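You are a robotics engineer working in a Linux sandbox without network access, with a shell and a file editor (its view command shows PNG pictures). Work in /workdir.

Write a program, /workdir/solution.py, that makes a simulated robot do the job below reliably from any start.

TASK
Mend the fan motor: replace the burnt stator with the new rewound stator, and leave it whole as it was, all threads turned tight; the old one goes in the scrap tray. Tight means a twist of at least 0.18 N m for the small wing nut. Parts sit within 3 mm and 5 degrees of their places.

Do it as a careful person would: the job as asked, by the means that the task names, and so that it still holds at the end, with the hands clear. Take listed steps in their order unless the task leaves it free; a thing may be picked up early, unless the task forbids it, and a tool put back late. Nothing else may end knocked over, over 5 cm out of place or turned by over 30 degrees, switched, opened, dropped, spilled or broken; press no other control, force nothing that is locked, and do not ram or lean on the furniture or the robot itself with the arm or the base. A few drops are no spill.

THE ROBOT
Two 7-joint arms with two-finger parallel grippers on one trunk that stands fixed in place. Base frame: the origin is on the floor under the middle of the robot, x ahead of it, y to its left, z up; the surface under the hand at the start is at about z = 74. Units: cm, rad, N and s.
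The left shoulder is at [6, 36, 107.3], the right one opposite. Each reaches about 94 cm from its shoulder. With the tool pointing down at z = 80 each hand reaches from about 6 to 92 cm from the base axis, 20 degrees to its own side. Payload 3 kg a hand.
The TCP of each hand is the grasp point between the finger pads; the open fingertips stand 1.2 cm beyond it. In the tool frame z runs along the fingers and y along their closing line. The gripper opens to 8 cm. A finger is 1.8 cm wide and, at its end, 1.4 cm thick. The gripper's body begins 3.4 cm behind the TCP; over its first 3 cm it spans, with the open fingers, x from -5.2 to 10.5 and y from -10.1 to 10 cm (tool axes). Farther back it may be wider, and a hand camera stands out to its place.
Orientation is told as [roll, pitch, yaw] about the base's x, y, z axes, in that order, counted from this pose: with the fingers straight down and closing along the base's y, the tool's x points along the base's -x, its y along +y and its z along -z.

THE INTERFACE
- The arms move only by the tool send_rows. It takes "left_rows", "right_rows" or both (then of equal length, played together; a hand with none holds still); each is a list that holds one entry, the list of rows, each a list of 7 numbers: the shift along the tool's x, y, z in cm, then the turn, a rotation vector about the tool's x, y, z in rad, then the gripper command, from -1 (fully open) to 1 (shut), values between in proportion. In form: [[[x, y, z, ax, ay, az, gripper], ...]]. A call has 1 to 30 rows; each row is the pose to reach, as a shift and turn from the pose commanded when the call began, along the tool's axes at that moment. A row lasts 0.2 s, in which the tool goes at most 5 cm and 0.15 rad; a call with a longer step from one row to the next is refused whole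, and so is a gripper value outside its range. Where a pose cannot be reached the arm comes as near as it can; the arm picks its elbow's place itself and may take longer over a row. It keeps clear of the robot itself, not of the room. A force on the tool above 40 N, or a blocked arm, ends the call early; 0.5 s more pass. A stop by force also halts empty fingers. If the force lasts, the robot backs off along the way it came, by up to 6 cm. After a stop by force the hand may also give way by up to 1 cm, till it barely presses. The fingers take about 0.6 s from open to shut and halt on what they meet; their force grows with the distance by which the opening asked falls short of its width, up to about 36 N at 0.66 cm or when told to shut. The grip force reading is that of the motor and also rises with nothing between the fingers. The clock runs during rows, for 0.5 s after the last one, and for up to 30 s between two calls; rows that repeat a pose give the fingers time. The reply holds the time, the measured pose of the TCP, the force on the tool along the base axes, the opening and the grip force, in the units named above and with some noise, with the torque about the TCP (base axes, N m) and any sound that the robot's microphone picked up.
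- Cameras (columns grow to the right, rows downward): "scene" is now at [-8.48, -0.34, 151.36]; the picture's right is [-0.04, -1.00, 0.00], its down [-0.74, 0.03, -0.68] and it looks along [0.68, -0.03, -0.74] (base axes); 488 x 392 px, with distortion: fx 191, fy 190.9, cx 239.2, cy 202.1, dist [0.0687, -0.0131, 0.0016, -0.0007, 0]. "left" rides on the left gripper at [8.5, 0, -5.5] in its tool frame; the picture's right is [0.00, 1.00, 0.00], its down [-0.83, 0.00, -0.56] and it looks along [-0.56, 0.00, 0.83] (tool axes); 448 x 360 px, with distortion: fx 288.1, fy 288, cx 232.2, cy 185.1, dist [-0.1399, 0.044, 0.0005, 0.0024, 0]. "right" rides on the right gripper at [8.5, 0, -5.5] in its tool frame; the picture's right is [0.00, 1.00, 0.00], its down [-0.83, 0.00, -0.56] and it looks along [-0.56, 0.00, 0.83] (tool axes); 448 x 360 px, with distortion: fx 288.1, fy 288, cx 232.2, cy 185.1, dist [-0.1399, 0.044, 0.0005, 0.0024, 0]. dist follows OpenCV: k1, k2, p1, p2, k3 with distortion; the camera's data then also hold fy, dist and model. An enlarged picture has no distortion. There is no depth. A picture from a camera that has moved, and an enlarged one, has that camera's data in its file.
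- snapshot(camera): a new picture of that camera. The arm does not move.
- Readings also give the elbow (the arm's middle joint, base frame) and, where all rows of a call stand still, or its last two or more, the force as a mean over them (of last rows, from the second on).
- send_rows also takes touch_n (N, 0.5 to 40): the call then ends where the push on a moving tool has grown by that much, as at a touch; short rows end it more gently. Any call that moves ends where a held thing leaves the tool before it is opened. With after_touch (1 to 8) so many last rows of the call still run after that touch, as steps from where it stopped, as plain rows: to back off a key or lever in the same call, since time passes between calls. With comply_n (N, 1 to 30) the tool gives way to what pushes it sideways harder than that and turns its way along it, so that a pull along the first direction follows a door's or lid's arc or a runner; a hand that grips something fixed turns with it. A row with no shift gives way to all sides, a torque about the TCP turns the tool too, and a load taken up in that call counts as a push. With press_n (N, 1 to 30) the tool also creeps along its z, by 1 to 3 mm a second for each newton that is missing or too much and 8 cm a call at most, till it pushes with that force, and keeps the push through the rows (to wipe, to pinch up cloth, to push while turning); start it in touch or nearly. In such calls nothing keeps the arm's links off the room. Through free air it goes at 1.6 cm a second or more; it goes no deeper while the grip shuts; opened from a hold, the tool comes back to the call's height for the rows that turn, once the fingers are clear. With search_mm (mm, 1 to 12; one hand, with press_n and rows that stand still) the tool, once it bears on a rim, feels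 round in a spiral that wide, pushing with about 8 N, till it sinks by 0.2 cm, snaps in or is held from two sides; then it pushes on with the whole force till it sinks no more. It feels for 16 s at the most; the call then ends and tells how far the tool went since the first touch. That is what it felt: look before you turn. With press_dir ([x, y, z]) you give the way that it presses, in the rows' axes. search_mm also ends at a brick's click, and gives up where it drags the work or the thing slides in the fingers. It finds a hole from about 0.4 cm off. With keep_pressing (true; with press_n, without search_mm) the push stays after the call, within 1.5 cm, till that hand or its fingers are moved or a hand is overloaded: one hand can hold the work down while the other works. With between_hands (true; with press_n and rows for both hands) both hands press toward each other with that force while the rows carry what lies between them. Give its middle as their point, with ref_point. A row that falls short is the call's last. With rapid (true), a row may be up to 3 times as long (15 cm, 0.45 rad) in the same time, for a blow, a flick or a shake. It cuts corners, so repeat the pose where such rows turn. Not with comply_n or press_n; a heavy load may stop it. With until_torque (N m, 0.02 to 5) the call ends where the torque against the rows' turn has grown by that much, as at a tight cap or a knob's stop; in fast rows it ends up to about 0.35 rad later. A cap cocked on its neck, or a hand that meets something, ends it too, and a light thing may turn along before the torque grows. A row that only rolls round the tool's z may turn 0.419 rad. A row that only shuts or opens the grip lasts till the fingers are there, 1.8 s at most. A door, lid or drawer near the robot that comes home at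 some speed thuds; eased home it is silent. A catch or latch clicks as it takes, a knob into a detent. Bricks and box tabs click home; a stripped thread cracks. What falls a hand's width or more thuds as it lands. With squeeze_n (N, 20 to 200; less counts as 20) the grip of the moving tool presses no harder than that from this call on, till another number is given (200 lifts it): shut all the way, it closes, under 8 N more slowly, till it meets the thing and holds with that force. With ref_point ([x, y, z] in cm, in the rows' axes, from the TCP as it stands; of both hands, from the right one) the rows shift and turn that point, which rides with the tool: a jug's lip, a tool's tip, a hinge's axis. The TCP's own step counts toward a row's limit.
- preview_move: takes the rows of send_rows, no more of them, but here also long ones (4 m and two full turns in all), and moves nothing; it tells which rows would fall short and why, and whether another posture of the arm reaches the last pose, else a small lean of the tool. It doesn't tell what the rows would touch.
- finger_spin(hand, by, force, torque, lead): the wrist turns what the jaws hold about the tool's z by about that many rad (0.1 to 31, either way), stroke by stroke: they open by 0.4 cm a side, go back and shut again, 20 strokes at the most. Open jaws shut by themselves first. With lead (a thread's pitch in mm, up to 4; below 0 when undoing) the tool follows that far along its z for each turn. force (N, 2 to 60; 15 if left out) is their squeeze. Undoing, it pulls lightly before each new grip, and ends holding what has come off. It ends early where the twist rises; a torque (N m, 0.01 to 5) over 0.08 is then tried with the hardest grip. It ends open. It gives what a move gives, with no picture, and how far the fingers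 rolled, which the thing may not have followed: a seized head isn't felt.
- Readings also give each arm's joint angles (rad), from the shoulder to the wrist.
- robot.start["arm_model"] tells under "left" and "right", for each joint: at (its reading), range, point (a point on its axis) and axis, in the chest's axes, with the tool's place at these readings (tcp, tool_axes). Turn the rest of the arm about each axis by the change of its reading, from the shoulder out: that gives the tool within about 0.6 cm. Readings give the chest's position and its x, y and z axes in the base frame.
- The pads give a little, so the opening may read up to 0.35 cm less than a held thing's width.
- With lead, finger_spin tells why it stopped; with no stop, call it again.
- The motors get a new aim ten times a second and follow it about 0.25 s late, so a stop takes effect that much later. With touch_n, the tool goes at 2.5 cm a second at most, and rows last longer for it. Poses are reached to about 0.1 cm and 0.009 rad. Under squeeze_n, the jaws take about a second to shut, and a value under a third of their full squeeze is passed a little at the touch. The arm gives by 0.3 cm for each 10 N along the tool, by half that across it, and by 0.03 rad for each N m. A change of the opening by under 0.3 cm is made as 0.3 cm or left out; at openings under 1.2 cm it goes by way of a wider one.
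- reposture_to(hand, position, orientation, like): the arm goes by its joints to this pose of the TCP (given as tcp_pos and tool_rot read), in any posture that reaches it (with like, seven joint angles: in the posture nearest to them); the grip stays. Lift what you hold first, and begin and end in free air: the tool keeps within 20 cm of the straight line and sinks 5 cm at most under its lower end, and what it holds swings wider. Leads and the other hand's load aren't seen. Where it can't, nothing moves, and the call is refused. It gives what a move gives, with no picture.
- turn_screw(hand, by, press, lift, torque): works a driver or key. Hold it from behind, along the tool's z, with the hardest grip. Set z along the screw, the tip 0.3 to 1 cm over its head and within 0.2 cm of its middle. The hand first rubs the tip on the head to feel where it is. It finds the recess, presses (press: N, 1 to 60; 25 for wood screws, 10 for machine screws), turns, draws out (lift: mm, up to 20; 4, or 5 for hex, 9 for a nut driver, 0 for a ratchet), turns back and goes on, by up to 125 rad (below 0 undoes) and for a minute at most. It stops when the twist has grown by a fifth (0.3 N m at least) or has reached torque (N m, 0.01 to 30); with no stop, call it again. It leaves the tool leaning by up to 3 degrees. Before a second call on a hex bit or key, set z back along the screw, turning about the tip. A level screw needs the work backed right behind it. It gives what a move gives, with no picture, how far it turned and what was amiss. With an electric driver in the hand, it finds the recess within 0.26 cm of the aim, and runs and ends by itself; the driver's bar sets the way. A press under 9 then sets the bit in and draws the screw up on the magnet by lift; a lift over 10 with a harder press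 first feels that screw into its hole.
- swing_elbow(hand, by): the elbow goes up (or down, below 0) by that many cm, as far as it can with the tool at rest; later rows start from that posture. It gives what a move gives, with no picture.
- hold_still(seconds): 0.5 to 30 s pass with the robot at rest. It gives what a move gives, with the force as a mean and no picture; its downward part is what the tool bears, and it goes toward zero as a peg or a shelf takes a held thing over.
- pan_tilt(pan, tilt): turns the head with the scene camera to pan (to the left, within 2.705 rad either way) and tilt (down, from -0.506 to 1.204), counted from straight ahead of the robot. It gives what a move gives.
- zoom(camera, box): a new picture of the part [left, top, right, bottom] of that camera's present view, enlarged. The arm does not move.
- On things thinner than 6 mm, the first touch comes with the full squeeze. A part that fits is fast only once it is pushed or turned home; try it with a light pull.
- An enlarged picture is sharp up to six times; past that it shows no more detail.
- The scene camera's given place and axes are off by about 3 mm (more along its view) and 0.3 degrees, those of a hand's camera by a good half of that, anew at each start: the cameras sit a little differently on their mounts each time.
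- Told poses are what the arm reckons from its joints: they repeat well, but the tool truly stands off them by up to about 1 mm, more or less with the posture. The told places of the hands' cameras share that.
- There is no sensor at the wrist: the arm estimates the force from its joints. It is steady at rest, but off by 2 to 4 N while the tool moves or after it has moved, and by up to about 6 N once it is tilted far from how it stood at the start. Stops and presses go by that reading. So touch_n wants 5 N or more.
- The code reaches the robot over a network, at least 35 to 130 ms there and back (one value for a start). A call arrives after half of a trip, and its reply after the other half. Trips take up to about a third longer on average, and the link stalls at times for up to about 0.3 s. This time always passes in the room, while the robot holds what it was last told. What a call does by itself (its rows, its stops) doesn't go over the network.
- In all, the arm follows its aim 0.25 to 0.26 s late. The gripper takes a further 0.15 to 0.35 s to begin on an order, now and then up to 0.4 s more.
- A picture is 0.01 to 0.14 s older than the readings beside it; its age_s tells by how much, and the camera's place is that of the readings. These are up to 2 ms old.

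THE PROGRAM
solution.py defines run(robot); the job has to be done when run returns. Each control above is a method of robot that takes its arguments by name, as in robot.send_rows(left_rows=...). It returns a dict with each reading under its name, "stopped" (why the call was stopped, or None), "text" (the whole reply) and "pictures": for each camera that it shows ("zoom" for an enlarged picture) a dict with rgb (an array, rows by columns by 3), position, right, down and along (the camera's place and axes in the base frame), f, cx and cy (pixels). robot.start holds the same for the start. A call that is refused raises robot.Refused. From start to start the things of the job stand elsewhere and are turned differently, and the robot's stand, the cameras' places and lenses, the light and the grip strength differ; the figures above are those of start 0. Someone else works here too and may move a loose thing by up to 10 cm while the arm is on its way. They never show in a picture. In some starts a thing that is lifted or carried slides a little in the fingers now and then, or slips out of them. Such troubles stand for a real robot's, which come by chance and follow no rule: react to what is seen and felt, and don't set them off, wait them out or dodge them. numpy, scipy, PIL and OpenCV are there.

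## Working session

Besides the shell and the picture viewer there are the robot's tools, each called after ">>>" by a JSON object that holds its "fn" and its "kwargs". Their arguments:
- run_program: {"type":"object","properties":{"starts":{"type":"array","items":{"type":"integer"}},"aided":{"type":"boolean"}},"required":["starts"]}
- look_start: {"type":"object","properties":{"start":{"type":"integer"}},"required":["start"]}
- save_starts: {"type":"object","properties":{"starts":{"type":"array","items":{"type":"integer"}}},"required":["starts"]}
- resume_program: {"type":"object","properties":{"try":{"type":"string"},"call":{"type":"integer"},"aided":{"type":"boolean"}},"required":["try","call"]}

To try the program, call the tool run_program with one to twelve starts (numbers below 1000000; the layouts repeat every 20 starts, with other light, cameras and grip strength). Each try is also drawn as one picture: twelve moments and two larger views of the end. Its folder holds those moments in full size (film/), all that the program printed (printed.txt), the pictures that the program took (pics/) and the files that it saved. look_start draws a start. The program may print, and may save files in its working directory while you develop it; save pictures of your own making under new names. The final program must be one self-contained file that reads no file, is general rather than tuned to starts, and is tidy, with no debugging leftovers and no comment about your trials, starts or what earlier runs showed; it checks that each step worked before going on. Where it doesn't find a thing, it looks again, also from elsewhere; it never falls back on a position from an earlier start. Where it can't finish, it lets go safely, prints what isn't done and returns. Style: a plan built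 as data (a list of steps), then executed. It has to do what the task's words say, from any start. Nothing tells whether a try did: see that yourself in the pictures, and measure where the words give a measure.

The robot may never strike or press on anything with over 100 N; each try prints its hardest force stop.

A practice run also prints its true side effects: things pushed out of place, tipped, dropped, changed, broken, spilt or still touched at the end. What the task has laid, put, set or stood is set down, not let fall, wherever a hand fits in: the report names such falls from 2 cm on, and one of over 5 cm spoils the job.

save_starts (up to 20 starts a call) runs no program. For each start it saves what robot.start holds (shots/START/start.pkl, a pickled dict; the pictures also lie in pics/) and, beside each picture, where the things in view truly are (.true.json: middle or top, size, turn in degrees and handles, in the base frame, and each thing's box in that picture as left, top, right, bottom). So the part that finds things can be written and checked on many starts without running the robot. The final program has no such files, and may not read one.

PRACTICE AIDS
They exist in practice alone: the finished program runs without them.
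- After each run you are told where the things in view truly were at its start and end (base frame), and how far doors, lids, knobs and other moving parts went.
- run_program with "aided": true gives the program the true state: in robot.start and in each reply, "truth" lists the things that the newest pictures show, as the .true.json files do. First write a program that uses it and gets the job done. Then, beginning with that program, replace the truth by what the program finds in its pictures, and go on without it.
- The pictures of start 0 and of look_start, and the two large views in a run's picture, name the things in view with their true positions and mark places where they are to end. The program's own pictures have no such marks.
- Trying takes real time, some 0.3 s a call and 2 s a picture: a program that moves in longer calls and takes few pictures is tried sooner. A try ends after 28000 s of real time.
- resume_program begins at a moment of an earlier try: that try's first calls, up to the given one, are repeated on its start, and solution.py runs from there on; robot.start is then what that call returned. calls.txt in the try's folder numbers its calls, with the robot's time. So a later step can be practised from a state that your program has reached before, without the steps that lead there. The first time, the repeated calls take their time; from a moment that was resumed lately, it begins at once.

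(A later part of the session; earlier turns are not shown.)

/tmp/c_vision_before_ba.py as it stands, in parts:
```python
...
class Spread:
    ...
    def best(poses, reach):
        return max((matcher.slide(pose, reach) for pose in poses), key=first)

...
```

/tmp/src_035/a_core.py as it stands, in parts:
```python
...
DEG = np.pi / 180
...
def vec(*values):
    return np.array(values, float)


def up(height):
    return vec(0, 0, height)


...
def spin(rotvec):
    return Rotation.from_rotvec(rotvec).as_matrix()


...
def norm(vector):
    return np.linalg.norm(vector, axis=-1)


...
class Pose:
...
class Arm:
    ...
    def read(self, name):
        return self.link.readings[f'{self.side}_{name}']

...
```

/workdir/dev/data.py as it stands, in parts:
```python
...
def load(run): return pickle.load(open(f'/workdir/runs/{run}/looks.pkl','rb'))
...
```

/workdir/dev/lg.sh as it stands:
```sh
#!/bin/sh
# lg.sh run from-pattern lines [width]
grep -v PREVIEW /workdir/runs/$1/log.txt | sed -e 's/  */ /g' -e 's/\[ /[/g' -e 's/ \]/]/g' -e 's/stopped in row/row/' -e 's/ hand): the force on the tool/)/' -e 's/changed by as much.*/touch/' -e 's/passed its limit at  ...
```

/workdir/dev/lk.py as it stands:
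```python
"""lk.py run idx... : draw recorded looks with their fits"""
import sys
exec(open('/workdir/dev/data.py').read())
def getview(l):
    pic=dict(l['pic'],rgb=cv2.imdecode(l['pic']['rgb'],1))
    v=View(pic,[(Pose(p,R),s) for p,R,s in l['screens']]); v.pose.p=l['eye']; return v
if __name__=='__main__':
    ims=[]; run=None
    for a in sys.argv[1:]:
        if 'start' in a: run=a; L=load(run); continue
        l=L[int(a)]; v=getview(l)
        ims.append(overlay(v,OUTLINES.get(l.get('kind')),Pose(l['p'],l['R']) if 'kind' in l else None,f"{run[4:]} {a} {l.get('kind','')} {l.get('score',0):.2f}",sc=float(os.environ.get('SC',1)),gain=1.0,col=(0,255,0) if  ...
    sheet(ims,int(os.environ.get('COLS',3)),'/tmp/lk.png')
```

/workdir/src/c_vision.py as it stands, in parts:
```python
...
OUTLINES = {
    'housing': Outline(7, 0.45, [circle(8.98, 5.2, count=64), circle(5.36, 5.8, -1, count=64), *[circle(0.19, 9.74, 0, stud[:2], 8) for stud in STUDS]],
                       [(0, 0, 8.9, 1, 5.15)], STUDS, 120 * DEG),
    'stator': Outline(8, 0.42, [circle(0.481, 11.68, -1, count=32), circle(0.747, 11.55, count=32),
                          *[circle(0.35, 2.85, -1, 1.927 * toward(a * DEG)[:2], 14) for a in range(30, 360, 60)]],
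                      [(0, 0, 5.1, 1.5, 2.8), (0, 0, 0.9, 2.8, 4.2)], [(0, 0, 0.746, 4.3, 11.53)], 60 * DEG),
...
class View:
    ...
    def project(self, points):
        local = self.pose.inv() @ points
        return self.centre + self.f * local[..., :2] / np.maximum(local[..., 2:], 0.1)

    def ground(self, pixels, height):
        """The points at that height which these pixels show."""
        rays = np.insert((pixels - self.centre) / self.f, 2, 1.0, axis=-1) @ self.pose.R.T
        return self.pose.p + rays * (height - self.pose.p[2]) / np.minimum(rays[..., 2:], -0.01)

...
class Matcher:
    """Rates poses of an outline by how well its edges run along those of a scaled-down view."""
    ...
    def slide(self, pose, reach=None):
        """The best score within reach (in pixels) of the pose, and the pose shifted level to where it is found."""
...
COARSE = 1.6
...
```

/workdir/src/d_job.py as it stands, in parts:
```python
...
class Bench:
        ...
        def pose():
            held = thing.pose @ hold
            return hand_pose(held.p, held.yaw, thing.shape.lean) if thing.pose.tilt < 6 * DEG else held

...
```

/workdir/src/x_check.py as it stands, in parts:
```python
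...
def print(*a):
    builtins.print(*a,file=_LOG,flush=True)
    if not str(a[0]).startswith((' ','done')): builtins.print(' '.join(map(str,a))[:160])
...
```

View /tmp/lk.png

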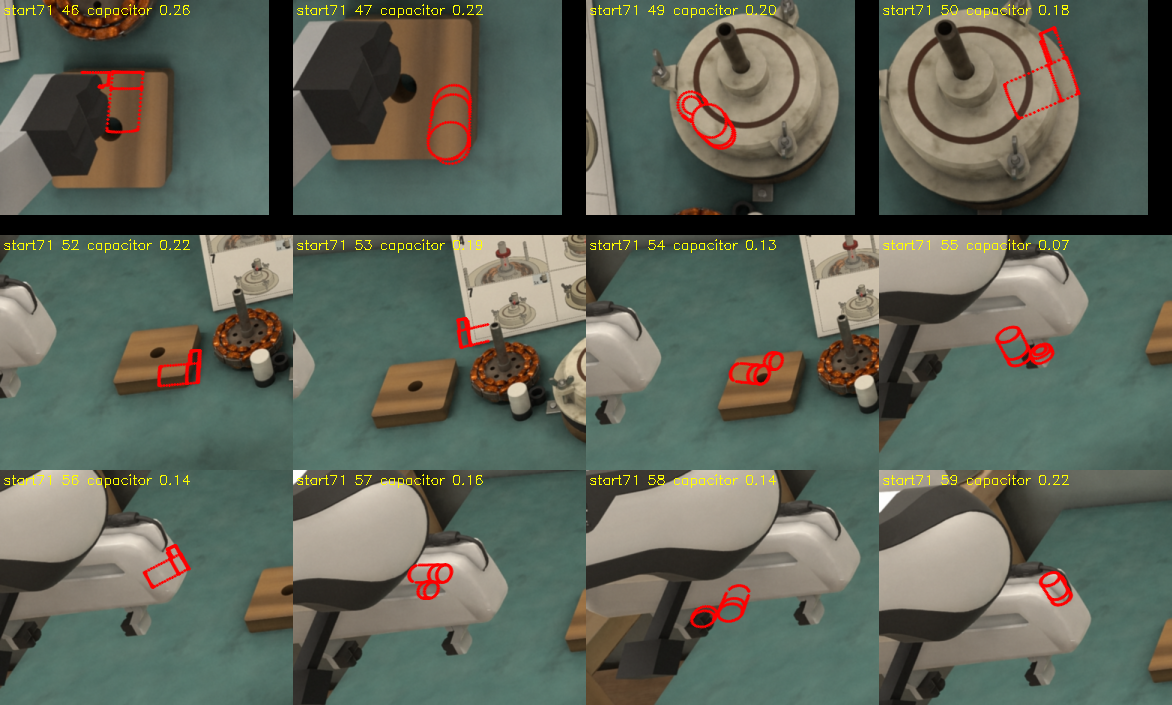

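```bash
cd /workdir && sh dev/lg.sh 036_start62 'INJECTED bearing' 200 | grep -v "NONE.*BAD" | head -22; grep -h PREVIEW runs/036_start62/log.txt | tail -60 | cut -c1-170 | sed 's/row [0-9, ]*/row /g; s/by [0-9.]* cm and [0-9.]*/by/' | sort | uniq -c | sort -rn | head -4; echo == 60;  sh dev/lg.sh 036_start60 'done: 4' 12 | grep -v "NONE.*BAD";  sh dev/lg.sh 036_start60 'INJECTED second' 300 | grep -v "NONE.*BAD" | head -24;  sh dev/lg.sh 036_start60 'INJECTED bearing' 300 | grep -v "NONE.*BAD" | head -24
```

```text
INJECTED bearing tilt 0 row 6 of 18 [43.38 -24.48 77.52]
pull off bearing: the bearing slipped in the fingers
 #137 778.7 r spot bearing ok 0.44 p=[51.54 -20.82 75.93] yaw 91 tilt 99.4 d=[0.73 -2.22 1.9] w=7.99
 #138 778.7 r spot bearing ok 0.91 p=[49.69 -7.19 74.01] yaw -0 tilt 1.1 d=[0.08 0.62 -0.02] w=7.99 ERR [-0.01 0.11 0.04] yaw 0.0 tt 0
 choose bearing NO WAY
 upright bearing right p=[49.53 -7.37 75.45] yaw -130 z=[0.17 0.2 -0.97]
 #139 784.0 r bearing ok 0.91 p=[49.67 -7.39 73.95] yaw -0 tilt 0.3 d=[-0.02 -0.2 -0.06] w=5.19 ERR [-0.03 -0.09 -0.03] yaw 0.0 tt 0
 789.7 r touch_n=6 p=[49.52 -7.67 75.42] yaw=-130.1 F=[0.9 1. 0.6] w=5.19 row 7 (right) touch
 #140 793.6 r bearing ok 0.79 p=[49.61 -7.54 76.97] yaw -0 tilt 1.5 d=[-0.01 -0.12 0.02] w=3.41 ERR [-0.19 -0.14 -0.01] yaw 0.0 tt 0
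 choose bearing NO WAY
pull off bearing: there is no room to set the bearing down
 choose bearing NO WAY
pull off bearing: there is no room to set the bearing down
 choose bearing NO WAY
pull off bearing: there is no room to set the bearing down
 choose bearing NO WAY
pull off bearing: there is no room to set the bearing down
 choose bearing NO WAY
pull off bearing: there is no room to set the bearing down
 choose bearing NO WAY
pull off bearing: there is no room to set the bearing down
 choose bearing NO WAY
     21       PREVIEW right hand would fall short: row (row : joint 7 at its end (1 is at the shoulder); short by rad; another posture of the arm 
     21       PREVIEW right hand would fall short: row (row : joint 7 at its end (1 is at the shoulder); short by rad; another posture of the a
     10       PREVIEW right hand would fall short: row (row : joint 7 at its end (1 is at the shoulder); short by rad; another posture of the arm r
      4       PREVIEW right hand would fall short: row (row : the arm would meet the other arm; short by rad; another posture of the arm reaches t
== 60
done: 4 note turn capacitor t=49.4 calls=38
 choose capacitor left yaw -120 -> [-7.57 22.42 73.99] yaw -90 0.0s
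 #23 50.6 l capacitor ok 0.76 p=[48.44 -5.07 84.15] yaw -120 tilt 0.6 d=[-0. -0.02 -0.01] w=4.6 ERR [-0.02 -0.06 -0.02] yaw 0.0 tt 2
 #24 59.3 l capacitor ok 0.65 p=[48.53 -5.1 89.52] yaw -121 tilt 4.3 d=[0.05 0.01 -0.01] w=2.68 ERR [-0.05 -0.08 -0.01] yaw 0.3 tt 2
 choose capacitor left yaw -120 -> [-7.57 22.42 73.99] yaw -90 0.0s
 #26 65.3 l capacitor ok 0.52 p=[40.91 18.62 74.7] yaw -92 tilt 23.7 d=[0.1 1.19 -0.72] w=2.66 ERR [-0.19 0.96 1.17] yaw 0.5 tt 0 BAD
 71.7 l [] p=[41. 12.3 77.36] yaw=-87.4 F=[2.5 -2.6 0.5] w=0.0 row 5 (left hand): the held thing left the tool; the commanded pose is now the 
take off capacitor: the capacitor slipped in the fingers
 #28 84.0 l spot capacitor ok 0.82 p=[41.26 22.04 74.46] yaw -102 tilt 2.3 d=[0.47 3.04 0.48] w=8.0 ERR [-0. -0.04 0.49] yaw -2.3 tt 0 BAD
 choose capacitor left yaw -102 -> [-7.57 28.02 73.99] yaw -102 0.1s
 #29 101.2 l capacitor ok 0.79 p=[41.16 22.01 73.86] yaw -99 tilt 1.9 d=[-0.1 -0.03 -0.61] w=4.6 ERR [-0.02 -0.08 -0.12] yaw 0.7 tt 0
INJECTED second nut tilt 35 row 0 of 9 [47.76 7.37 91.19]
unscrew second nut: the second nut slipped in the fingers
 #60 362.6 l spot nut ok 0.70 p=[41.19 8.61 73.98] yaw -4 tilt 7.5 d=[-0.01 0.01 -0.] w=8.0
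 choose second nut NO WAY
 upright second nut left p=[41.35 8.66 75.35] yaw 86 z=[-0.02 -0.26 -0.97]
 #61 369.3 l nut NONE 0.27 p=[41.33 8.41 75.25] yaw -173 tilt 6.5 d=[0.15 -0.21 1.27] w=4.6
 #63 372.9 l spot nut ok 0.68 p=[41.41 8.59 73.99] yaw 176 tilt 3.0 d=[0.21 -0.01 0.] w=8.0
 choose second nut left yaw -94 -> [-10.41 14.02 73.99] yaw -94 0.1s
 #64 386.1 l nut NONE 0.34 p=[41.4 8.56 74.94] yaw 164 tilt 1.0 d=[-0.01 -0.03 0.95] w=4.6
 #66 396.8 l spot nut ok 0.67 p=[41.48 8.64 74.] yaw 176 tilt 2.2 d=[0.28 0.03 0.01] w=8.0
 choose second nut left yaw -94 -> [-10.41 14.02 73.99] yaw -94 0.1s
 #67 409.9 l nut NONE 0.31 p=[41.42 8.6 74.99] yaw 169 tilt 2.0 d=[-0.06 -0.04 0.99] w=4.6
 #69 420.5 l spot nut ok 0.67 p=[41.5 8.57 73.99] yaw 176 tilt 2.0 d=[0.3 -0.03 0.01] w=8.0
 choose second nut left yaw -94 -> [-10.41 14.02 73.99] yaw -94 0.1s
 #70 433.1 l nut NONE 0.33 p=[41.43 8.58 74.97] yaw 178 tilt 1.6 d=[-0.07 0.02 0.97] w=4.6
 #72 443.7 l spot nut ok 0.68 p=[41.39 8.61 73.99] yaw 176 tilt 2.6 d=[0.19 0.01 0.] w=8.0
 choose second nut left yaw -94 -> [-10.41 14.02 73.99] yaw -94 0.1s
 #73 456.6 l nut NONE 0.33 p=[41.42 8.55 74.96] yaw 165 tilt 1.8 d=[0.03 -0.06 0.97] w=4.6
 #75 467.1 l spot nut ok 0.69 p=[41.38 8.59 73.99] yaw -4 tilt 2.1 d=[0.18 -0.01 0.01] w=8.0
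unscrew second nut: the second nut does not lie ready to be taken
 choose second nut left yaw -94 -> [-10.41 14.02 73.99] yaw -94 0.1s
 #76 481.7 l nut NONE 0.33 p=[41.42 8.58 75.01] yaw 166 tilt 1.7 d=[0.04 -0.01 1.02] w=4.6
 #78 492.2 l spot nut ok 0.67 p=[41.44 8.57 73.99] yaw -4 tilt 1.8 d=[0.24 -0.03 0.01] w=8.0
 choose second nut left yaw -94 -> [-10.41 14.02 73.99] yaw -94 0.1s
INJECTED bearing tilt 0 row 11 of 21 [37.81 -41.57 77.27]
pull off bearing: the bearing slipped in the fingers
 #146 928.0 r spot bearing ok 0.86 p=[41.47 -26.69 74.02] yaw 1 tilt 13.7 d=[0.27 1.11 0.04] w=7.96 ERR [0. 0.1 -0.92] yaw 0.0 tt 37 BAD
 choose bearing left yaw 98 -> [-10.37 14. 73.99] yaw 100 0.4s
 #147 941.0 l bearing ok 0.87 p=[41.5 -26.8 74.2] yaw 2 tilt 13.1 d=[0.03 -0.11 0.18] w=5.18 ERR [0.04 -0.01 -0.74] yaw 0.0 tt 37 BAD
 #148 943.5 l bearing ok 0.90 p=[41.46 -26.84 74.62] yaw 3 tilt 14.0 d=[-0.04 -0.04 0.42] w=5.18 ERR [0. -0.06 -0.32] yaw 0.0 tt 37
 #149 952.0 l bearing ok 0.88 p=[41.34 -26.82 77.77] yaw 3 tilt 13.5 d=[-0.07 -0.02 0.13] w=3.38 ERR [-0.01 -0.04 -0.2] yaw 0.0 tt 36
 choose bearing left yaw 101 -> [-10.37 14. 73.99] yaw 102 0.1s
 #150 958.4 l bearing ok 0.90 p=[37.96 9.06 75.52] yaw 3 tilt 1.3 d=[0.01 0. 0.02] w=3.38 ERR [-0.04 -0.04 -0.15] yaw 0.0 tt 24
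pull off bearing: the left arm fell short by 1.2 cm and 0 degrees
 choose bearing left yaw 102 -> [-10.37 14. 73.99] yaw 102 0.1s
 #151 965.3 l bearing ok 0.90 p=[37.97 9.01 75.44] yaw 3 tilt 1.3 d=[0. -0. 0.] w=3.38 ERR [-0.03 0.01 -0.18] yaw 0.0 tt 24
 967.8 l touch_n=6 p=[38.08 8.99 75.86] yaw=102.1 F=[3. -0.6 -1.5] w=3.38 row 5 (left) touch
 969.2 l touch_n=9 p=[37.96 9.04 75.67] yaw=101.5 F=[3.6 0.9 0.5] w=3.38 row 4 (left) touch
 #152 971.8 l bearing ok 0.89 p=[37.87 9.14 74.05] yaw 3 tilt 1.1 d=[-0.07 0.07 -0.21] w=5.18 ERR [-0.03 0.04 0.08] yaw 0.0 tt 0
 choose bearing left yaw 100 -> [-10.37 14. 73.99] yaw 100 0.3s
 #153 975.9 l bearing ok 0.89 p=[37.88 9.12 74.01] yaw 3 tilt 0.5 d=[0. -0.01 -0.04] w=5.18 ERR [-0.02 0.02 0.04] yaw 0.0 tt 0
 #154 978.3 l bearing ok 0.90 p=[37.87 9.12 73.98] yaw 3 tilt 0.2 d=[-0. -0.01 -0.04] w=5.18 ERR [-0.03 0.02 0.] yaw 0.0 tt 0
 #155 987.1 l bearing ok 0.88 p=[37.81 9.16 76.84] yaw 3 tilt 0.8 d=[-0.05 0.05 -0.07] w=3.4 ERR [-0.09 0.06 -0.08] yaw 0.0 tt 0
 choose bearing left yaw 100 -> [-10.37 14. 73.99] yaw 100 0.1s
 #156 989.2 l bearing ok 0.89 p=[38.01 8.97 75.49] yaw 3 tilt 1.0 d=[-0. 0. -0.] w=3.4 ERR [0.01 0.07 -0.09] yaw 0.0 tt 0
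 992.3 l touch_n=6 p=[37.98 8.95 75.5] yaw=99.6 F=[0.5 0.2 0.6] w=3.4 row 7 (left) touch
 #157 994.8 l bearing ok 0.89 p=[37.97 8.95 73.97] yaw 3 tilt 0.2 d=[0.01 -0.05 0.09] w=5.2 ERR [-0.03 0.05 -0.01] yaw 0.0 tt 0
done: 14 pull off bearing t=994.8 calls=620
```

```bash
cd /workdir && python - <<'E'
import pickle
s=pickle.load(open('shots/0/start.pkl','rb'))
import pprint; pprint.pprint(s['arm_model']['left'],width=200); print([k for k in s])
E
```

```text
{'at': [0.29601, -0.09948, 0.12846, 2.24467, 0.01518, 0.99554, 0.41626],
 'axis': [[0.0, 0.0, -1.0], [0.2918, 0.9565, 0.0], [0.0949, -0.029, -0.9951], [0.4114, 0.9114, 0.0127], [-0.7676, 0.3389, 0.544], [0.4039, 0.9148, 0.0], [-0.0001, 0.0, 1.0]],
 'point': [[6.0, 36.0, 0.0], [6.0, 36.0, 0.0], [3.0, 36.92, 31.44], [10.48, 33.53, 32.26], [44.01, 18.59, 18.29], [44.01, 18.59, 18.29], [52.06, 15.03, 7.59]],
 'range': [[-2.86234, 2.86234], [-1.72788, 1.72788], [-2.86234, 2.86234], [0.10472, 3.03687], [-2.86234, 2.86234], [-0.57596, 3.12414], [-3.64774, 2.07694]],
 'slides': [False, False, False, False, False, False, False],
 'tcp': [52.06, 15.03, -2.41],
 'tool_axes': [[-1.0, -0.0006, -0.0001], [-0.0006, 1.0, 0.0], [0.0001, 0.0, -1.0]]}
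['stopped', 'text', 'clock', 'left_tcp_pos', 'left_tool_rot', 'left_wrist_force', 'left_ft_torque', 'left_grip_width', 'left_gripper_force', 'left_joint angles', 'left_elbow', 'right_tcp_pos', 'right_tool_rot', 'right_wrist_force', 'right_ft_torque', 'right_grip_width', 'right_gripper_force', 'right_joint angles', 'right_elbow', 'chest position', 'chest axes', 'head pan, tilt', 'pictures', 'arm_model']
```

```bash
cd /workdir && grep -E "#2[456] " runs/036_start60/log.txt | cut -c1-190; SC=0.9 COLS=3 python dev/lk.py 036_start60 24 25 26 9 036_start70 68 036_start69 31; grep -n "'capacitor': Outline" -A3 /tmp/src_035/c_vision.py
```

```text
   #24 59.3 l measure capacitor ok 0.65 p=[48.53 -5.1  89.52] yaw -121 tilt 4.3 d=[ 0.05  0.01 -0.01] 0.4s w=2.68 ERR [-0.05 -0.08 -0.01] yaw 0.3 truetilt 2
   #25 65.3 l measure capacitor NONE 0.38 p=[40.78 16.99 75.9 ] yaw -83 tilt 3.7 d=[-0.03 -0.44  0.48] 0.5s w=2.66 ERR [ 0.02 -1.84  1.91] yaw 8.8 truetilt 0 BAD
   #26 65.3 l measure capacitor ok 0.52 p=[40.91 18.62 74.7 ] yaw -92 tilt 23.7 d=[ 0.1   1.19 -0.72] 4.3s w=2.66 ERR [-0.19  0.96  1.17] yaw 0.5 truetilt 0 BAD
84:    'capacitor': Outline(14, 0.5, [circle(1.237, 1.21, count=32), circle(0.756, 1.4, count=24), circle(1.232, 0.07, count=32),
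85-                              circle(1.355, 1.48, 1, (CAN, 0)), circle(1.31, 5.14, 0, (CAN, 0))],
86-                         [(CAN, 0, 1.35, 0, 1.45)], [(0, 0, 1.227, 0.1, 1.2), (CAN, 0, 1.352, 1.6, 5.1)], 360 * DEG),
87-    'nut': Outline(22, 0.38, [circle(0.648, 0.755, count=32), circle(0.341, 0.755, count=20), circle(0.685, 0.015, count=24),
```

View /tmp/lk.png

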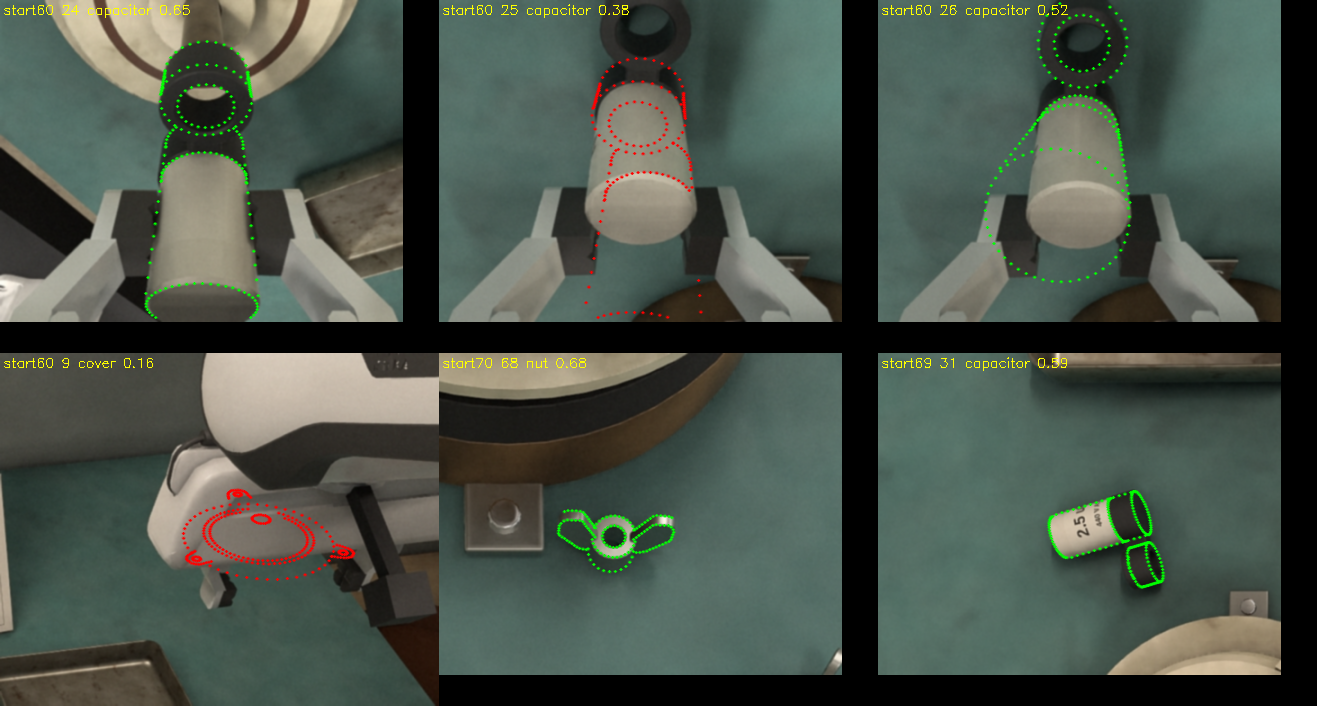

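```bash
cd /workdir && cat > /tmp/t4.py <<'E'
import sys
exec(open('/workdir/dev/ev2.py').read().split("if __name__=='__main__':\n    R=")[0])
l=load('036_start70')[68]; v=getview(l); C=vec(63.5,10,0)
def w(px,py,h): return v.ground(vec((px-439)/0.9,(py-353)/0.9),74+h)-C
print('tab',[w(*p,0.4)[:2] for p in ((465,484),(543,484),(543,550),(465,550))])
print('cradle foot',[norm(w(*p,0)[:2]).round(2) for p in ((560,481),(640,452),(720,375))])
print('eye',v.pose.p-C)
# coarse score vs fine score in scans
import glob
rows=[]
for run in ('036_start69','036_start70','036_start66','036_start62','036_start67'):
    for k,l in enumerate(load(run)):
        if l['tag']!='spot' or l['kind'] not in('nut','capacitor','ring','bearing'): continue
        if not l['ok'] and k%3: continue
        o=OUTLINES[l['kind']]; point,reach,tilts=l['args'][:3]; v=getview(l); t0=time.process_time()
        m=Matcher(v,o,point,reach,COARSE); best=[]
        for tilt in tilts:
            turns=[spin(up(yaw))@spin((tilt*DEG,0,0)) for yaw in np.arange(0,2*np.pi if tilt else o.period+1e-3,m.step)]
            height=point[2]-(o.points@turns[0][2]).min()+turns[0][2]@o.bulk; middle=v.ground(v.project(point),height)
            best.append(max(m.slide(Pose(middle-t@o.bulk,t))[0] for t in turns))
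        print(run[-2:],k,l['kind'],l['ok'],f"{l['score']:.2f} tilt {Pose(l['p'],l['R']).tilt/DEG:.0f}",np.array(best),f'{time.process_time()-t0:.1f}s')
E
python /tmp/t4.py
```

```text
tab [array([1.06, 8.53]), array([-1.28,  8.54]), array([-1.26, 10.63]), array([ 1.08, 10.63])]
cradle foot [np.float64(8.4), np.float64(8.44), np.float64(8.3)]
eye [  2.64  33.58 113.64]
69 31 capacitor True 0.59 tilt 93 [0.36 0.42 0.55 0.41] 5.5s
69 33 capacitor False 0.21 tilt 3 [0.37 0.32 0.27 0.35] 4.8s
69 36 capacitor False 0.18 tilt 14 [0.37 0.34 0.3  0.38] 5.5s
69 39 capacitor False 0.14 tilt 72 [0.22 0.24 0.24 0.27] 5.6s
70 31 capacitor True 0.82 tilt 2 [0.81 0.27 0.24 0.63] 5.4s
70 63 nut False 0.22 tilt 171 [0.33 0.33 0.32 0.35] 1.9s
70 66 nut False 0.04 tilt 0 [0.36 0.39 0.36 0.46] 1.7s
70 68 nut True 0.68 tilt 1 [0.64 0.37 0.39 0.25] 1.8s
66 31 capacitor True 0.49 tilt 89 [0.39 0.42 0.52 0.48] 5.4s
66 33 capacitor False 0.15 tilt 75 [0.28 0.24 0.23 0.23] 5.3s
62 42 nut True 0.72 tilt 119 [0.29 0.5  0.71 0.33] 1.8s
62 46 nut True 0.62 tilt 1 [0.58 0.33 0.29 0.56] 2.0s
62 58 nut True 0.63 tilt 2 [0.55 0.32 0.24 0.52] 1.9s
62 72 nut True 0.66 tilt 119 [0.3  0.5  0.65 0.25] 1.8s
62 77 nut True 0.73 tilt 88 [0.28 0.66 0.47 0.29] 2.0s
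62 82 nut True 0.62 tilt 1 [0.45 0.34 0.23 0.45] 2.0s
62 137 bearing True 0.44 tilt 99 [0.21 0.45] 0.3s
62 138 bearing True 0.91 tilt 1 [0.9  0.47] 0.3s
67 33 capacitor False 0.45 tilt 81 [0.36 0.44 0.39 0.44] 5.6s
67 36 capacitor False 0.21 tilt 9 [0.35 0.3  0.42 0.39] 5.2s
67 40 capacitor True 0.60 tilt 92 [0.39 0.37 0.53 0.36] 5.1s
67 42 capacitor False 0.14 tilt 88 [0.23 0.3  0.28 0.24] 5.4s
67 45 capacitor False 0.10 tilt 87 [0.18 0.24 0.21 0.22] 5.2s
67 51 capacitor False 0.19 tilt 8 [0.31 0.42 0.27 0.33] 5.1s
67 56 capacitor True 0.49 tilt 92 [0.37 0.4  0.45 0.45] 5.4s
67 62 capacitor True 0.80 tilt 2 [0.79 0.29 0.26 0.57] 5.5s
67 92 nut True 0.62 tilt 2 [0.54 0.35 0.31 0.43] 2.0s
67 108 nut False 0.19 tilt 110 [0.41 0.44 0.34 0.48] 2.0s
67 110 nut True 0.64 tilt 89 [0.23 0.57 0.4  0.25] 1.9s
67 114 nut True 0.61 tilt 100 [0.26 0.58 0.53 0.3 ] 1.9s
67 118 nut True 0.62 tilt 120 [0.3  0.49 0.62 0.36] 2.1s
67 121 nut True 0.68 tilt 118 [0.33 0.47 0.67 0.33] 2.2s
67 124 nut True 0.68 tilt 94 [0.28 0.58 0.47 0.32] 2.0s
67 128 nut True 0.73 tilt 94 [0.29 0.71 0.55 0.32] 2.1s
```

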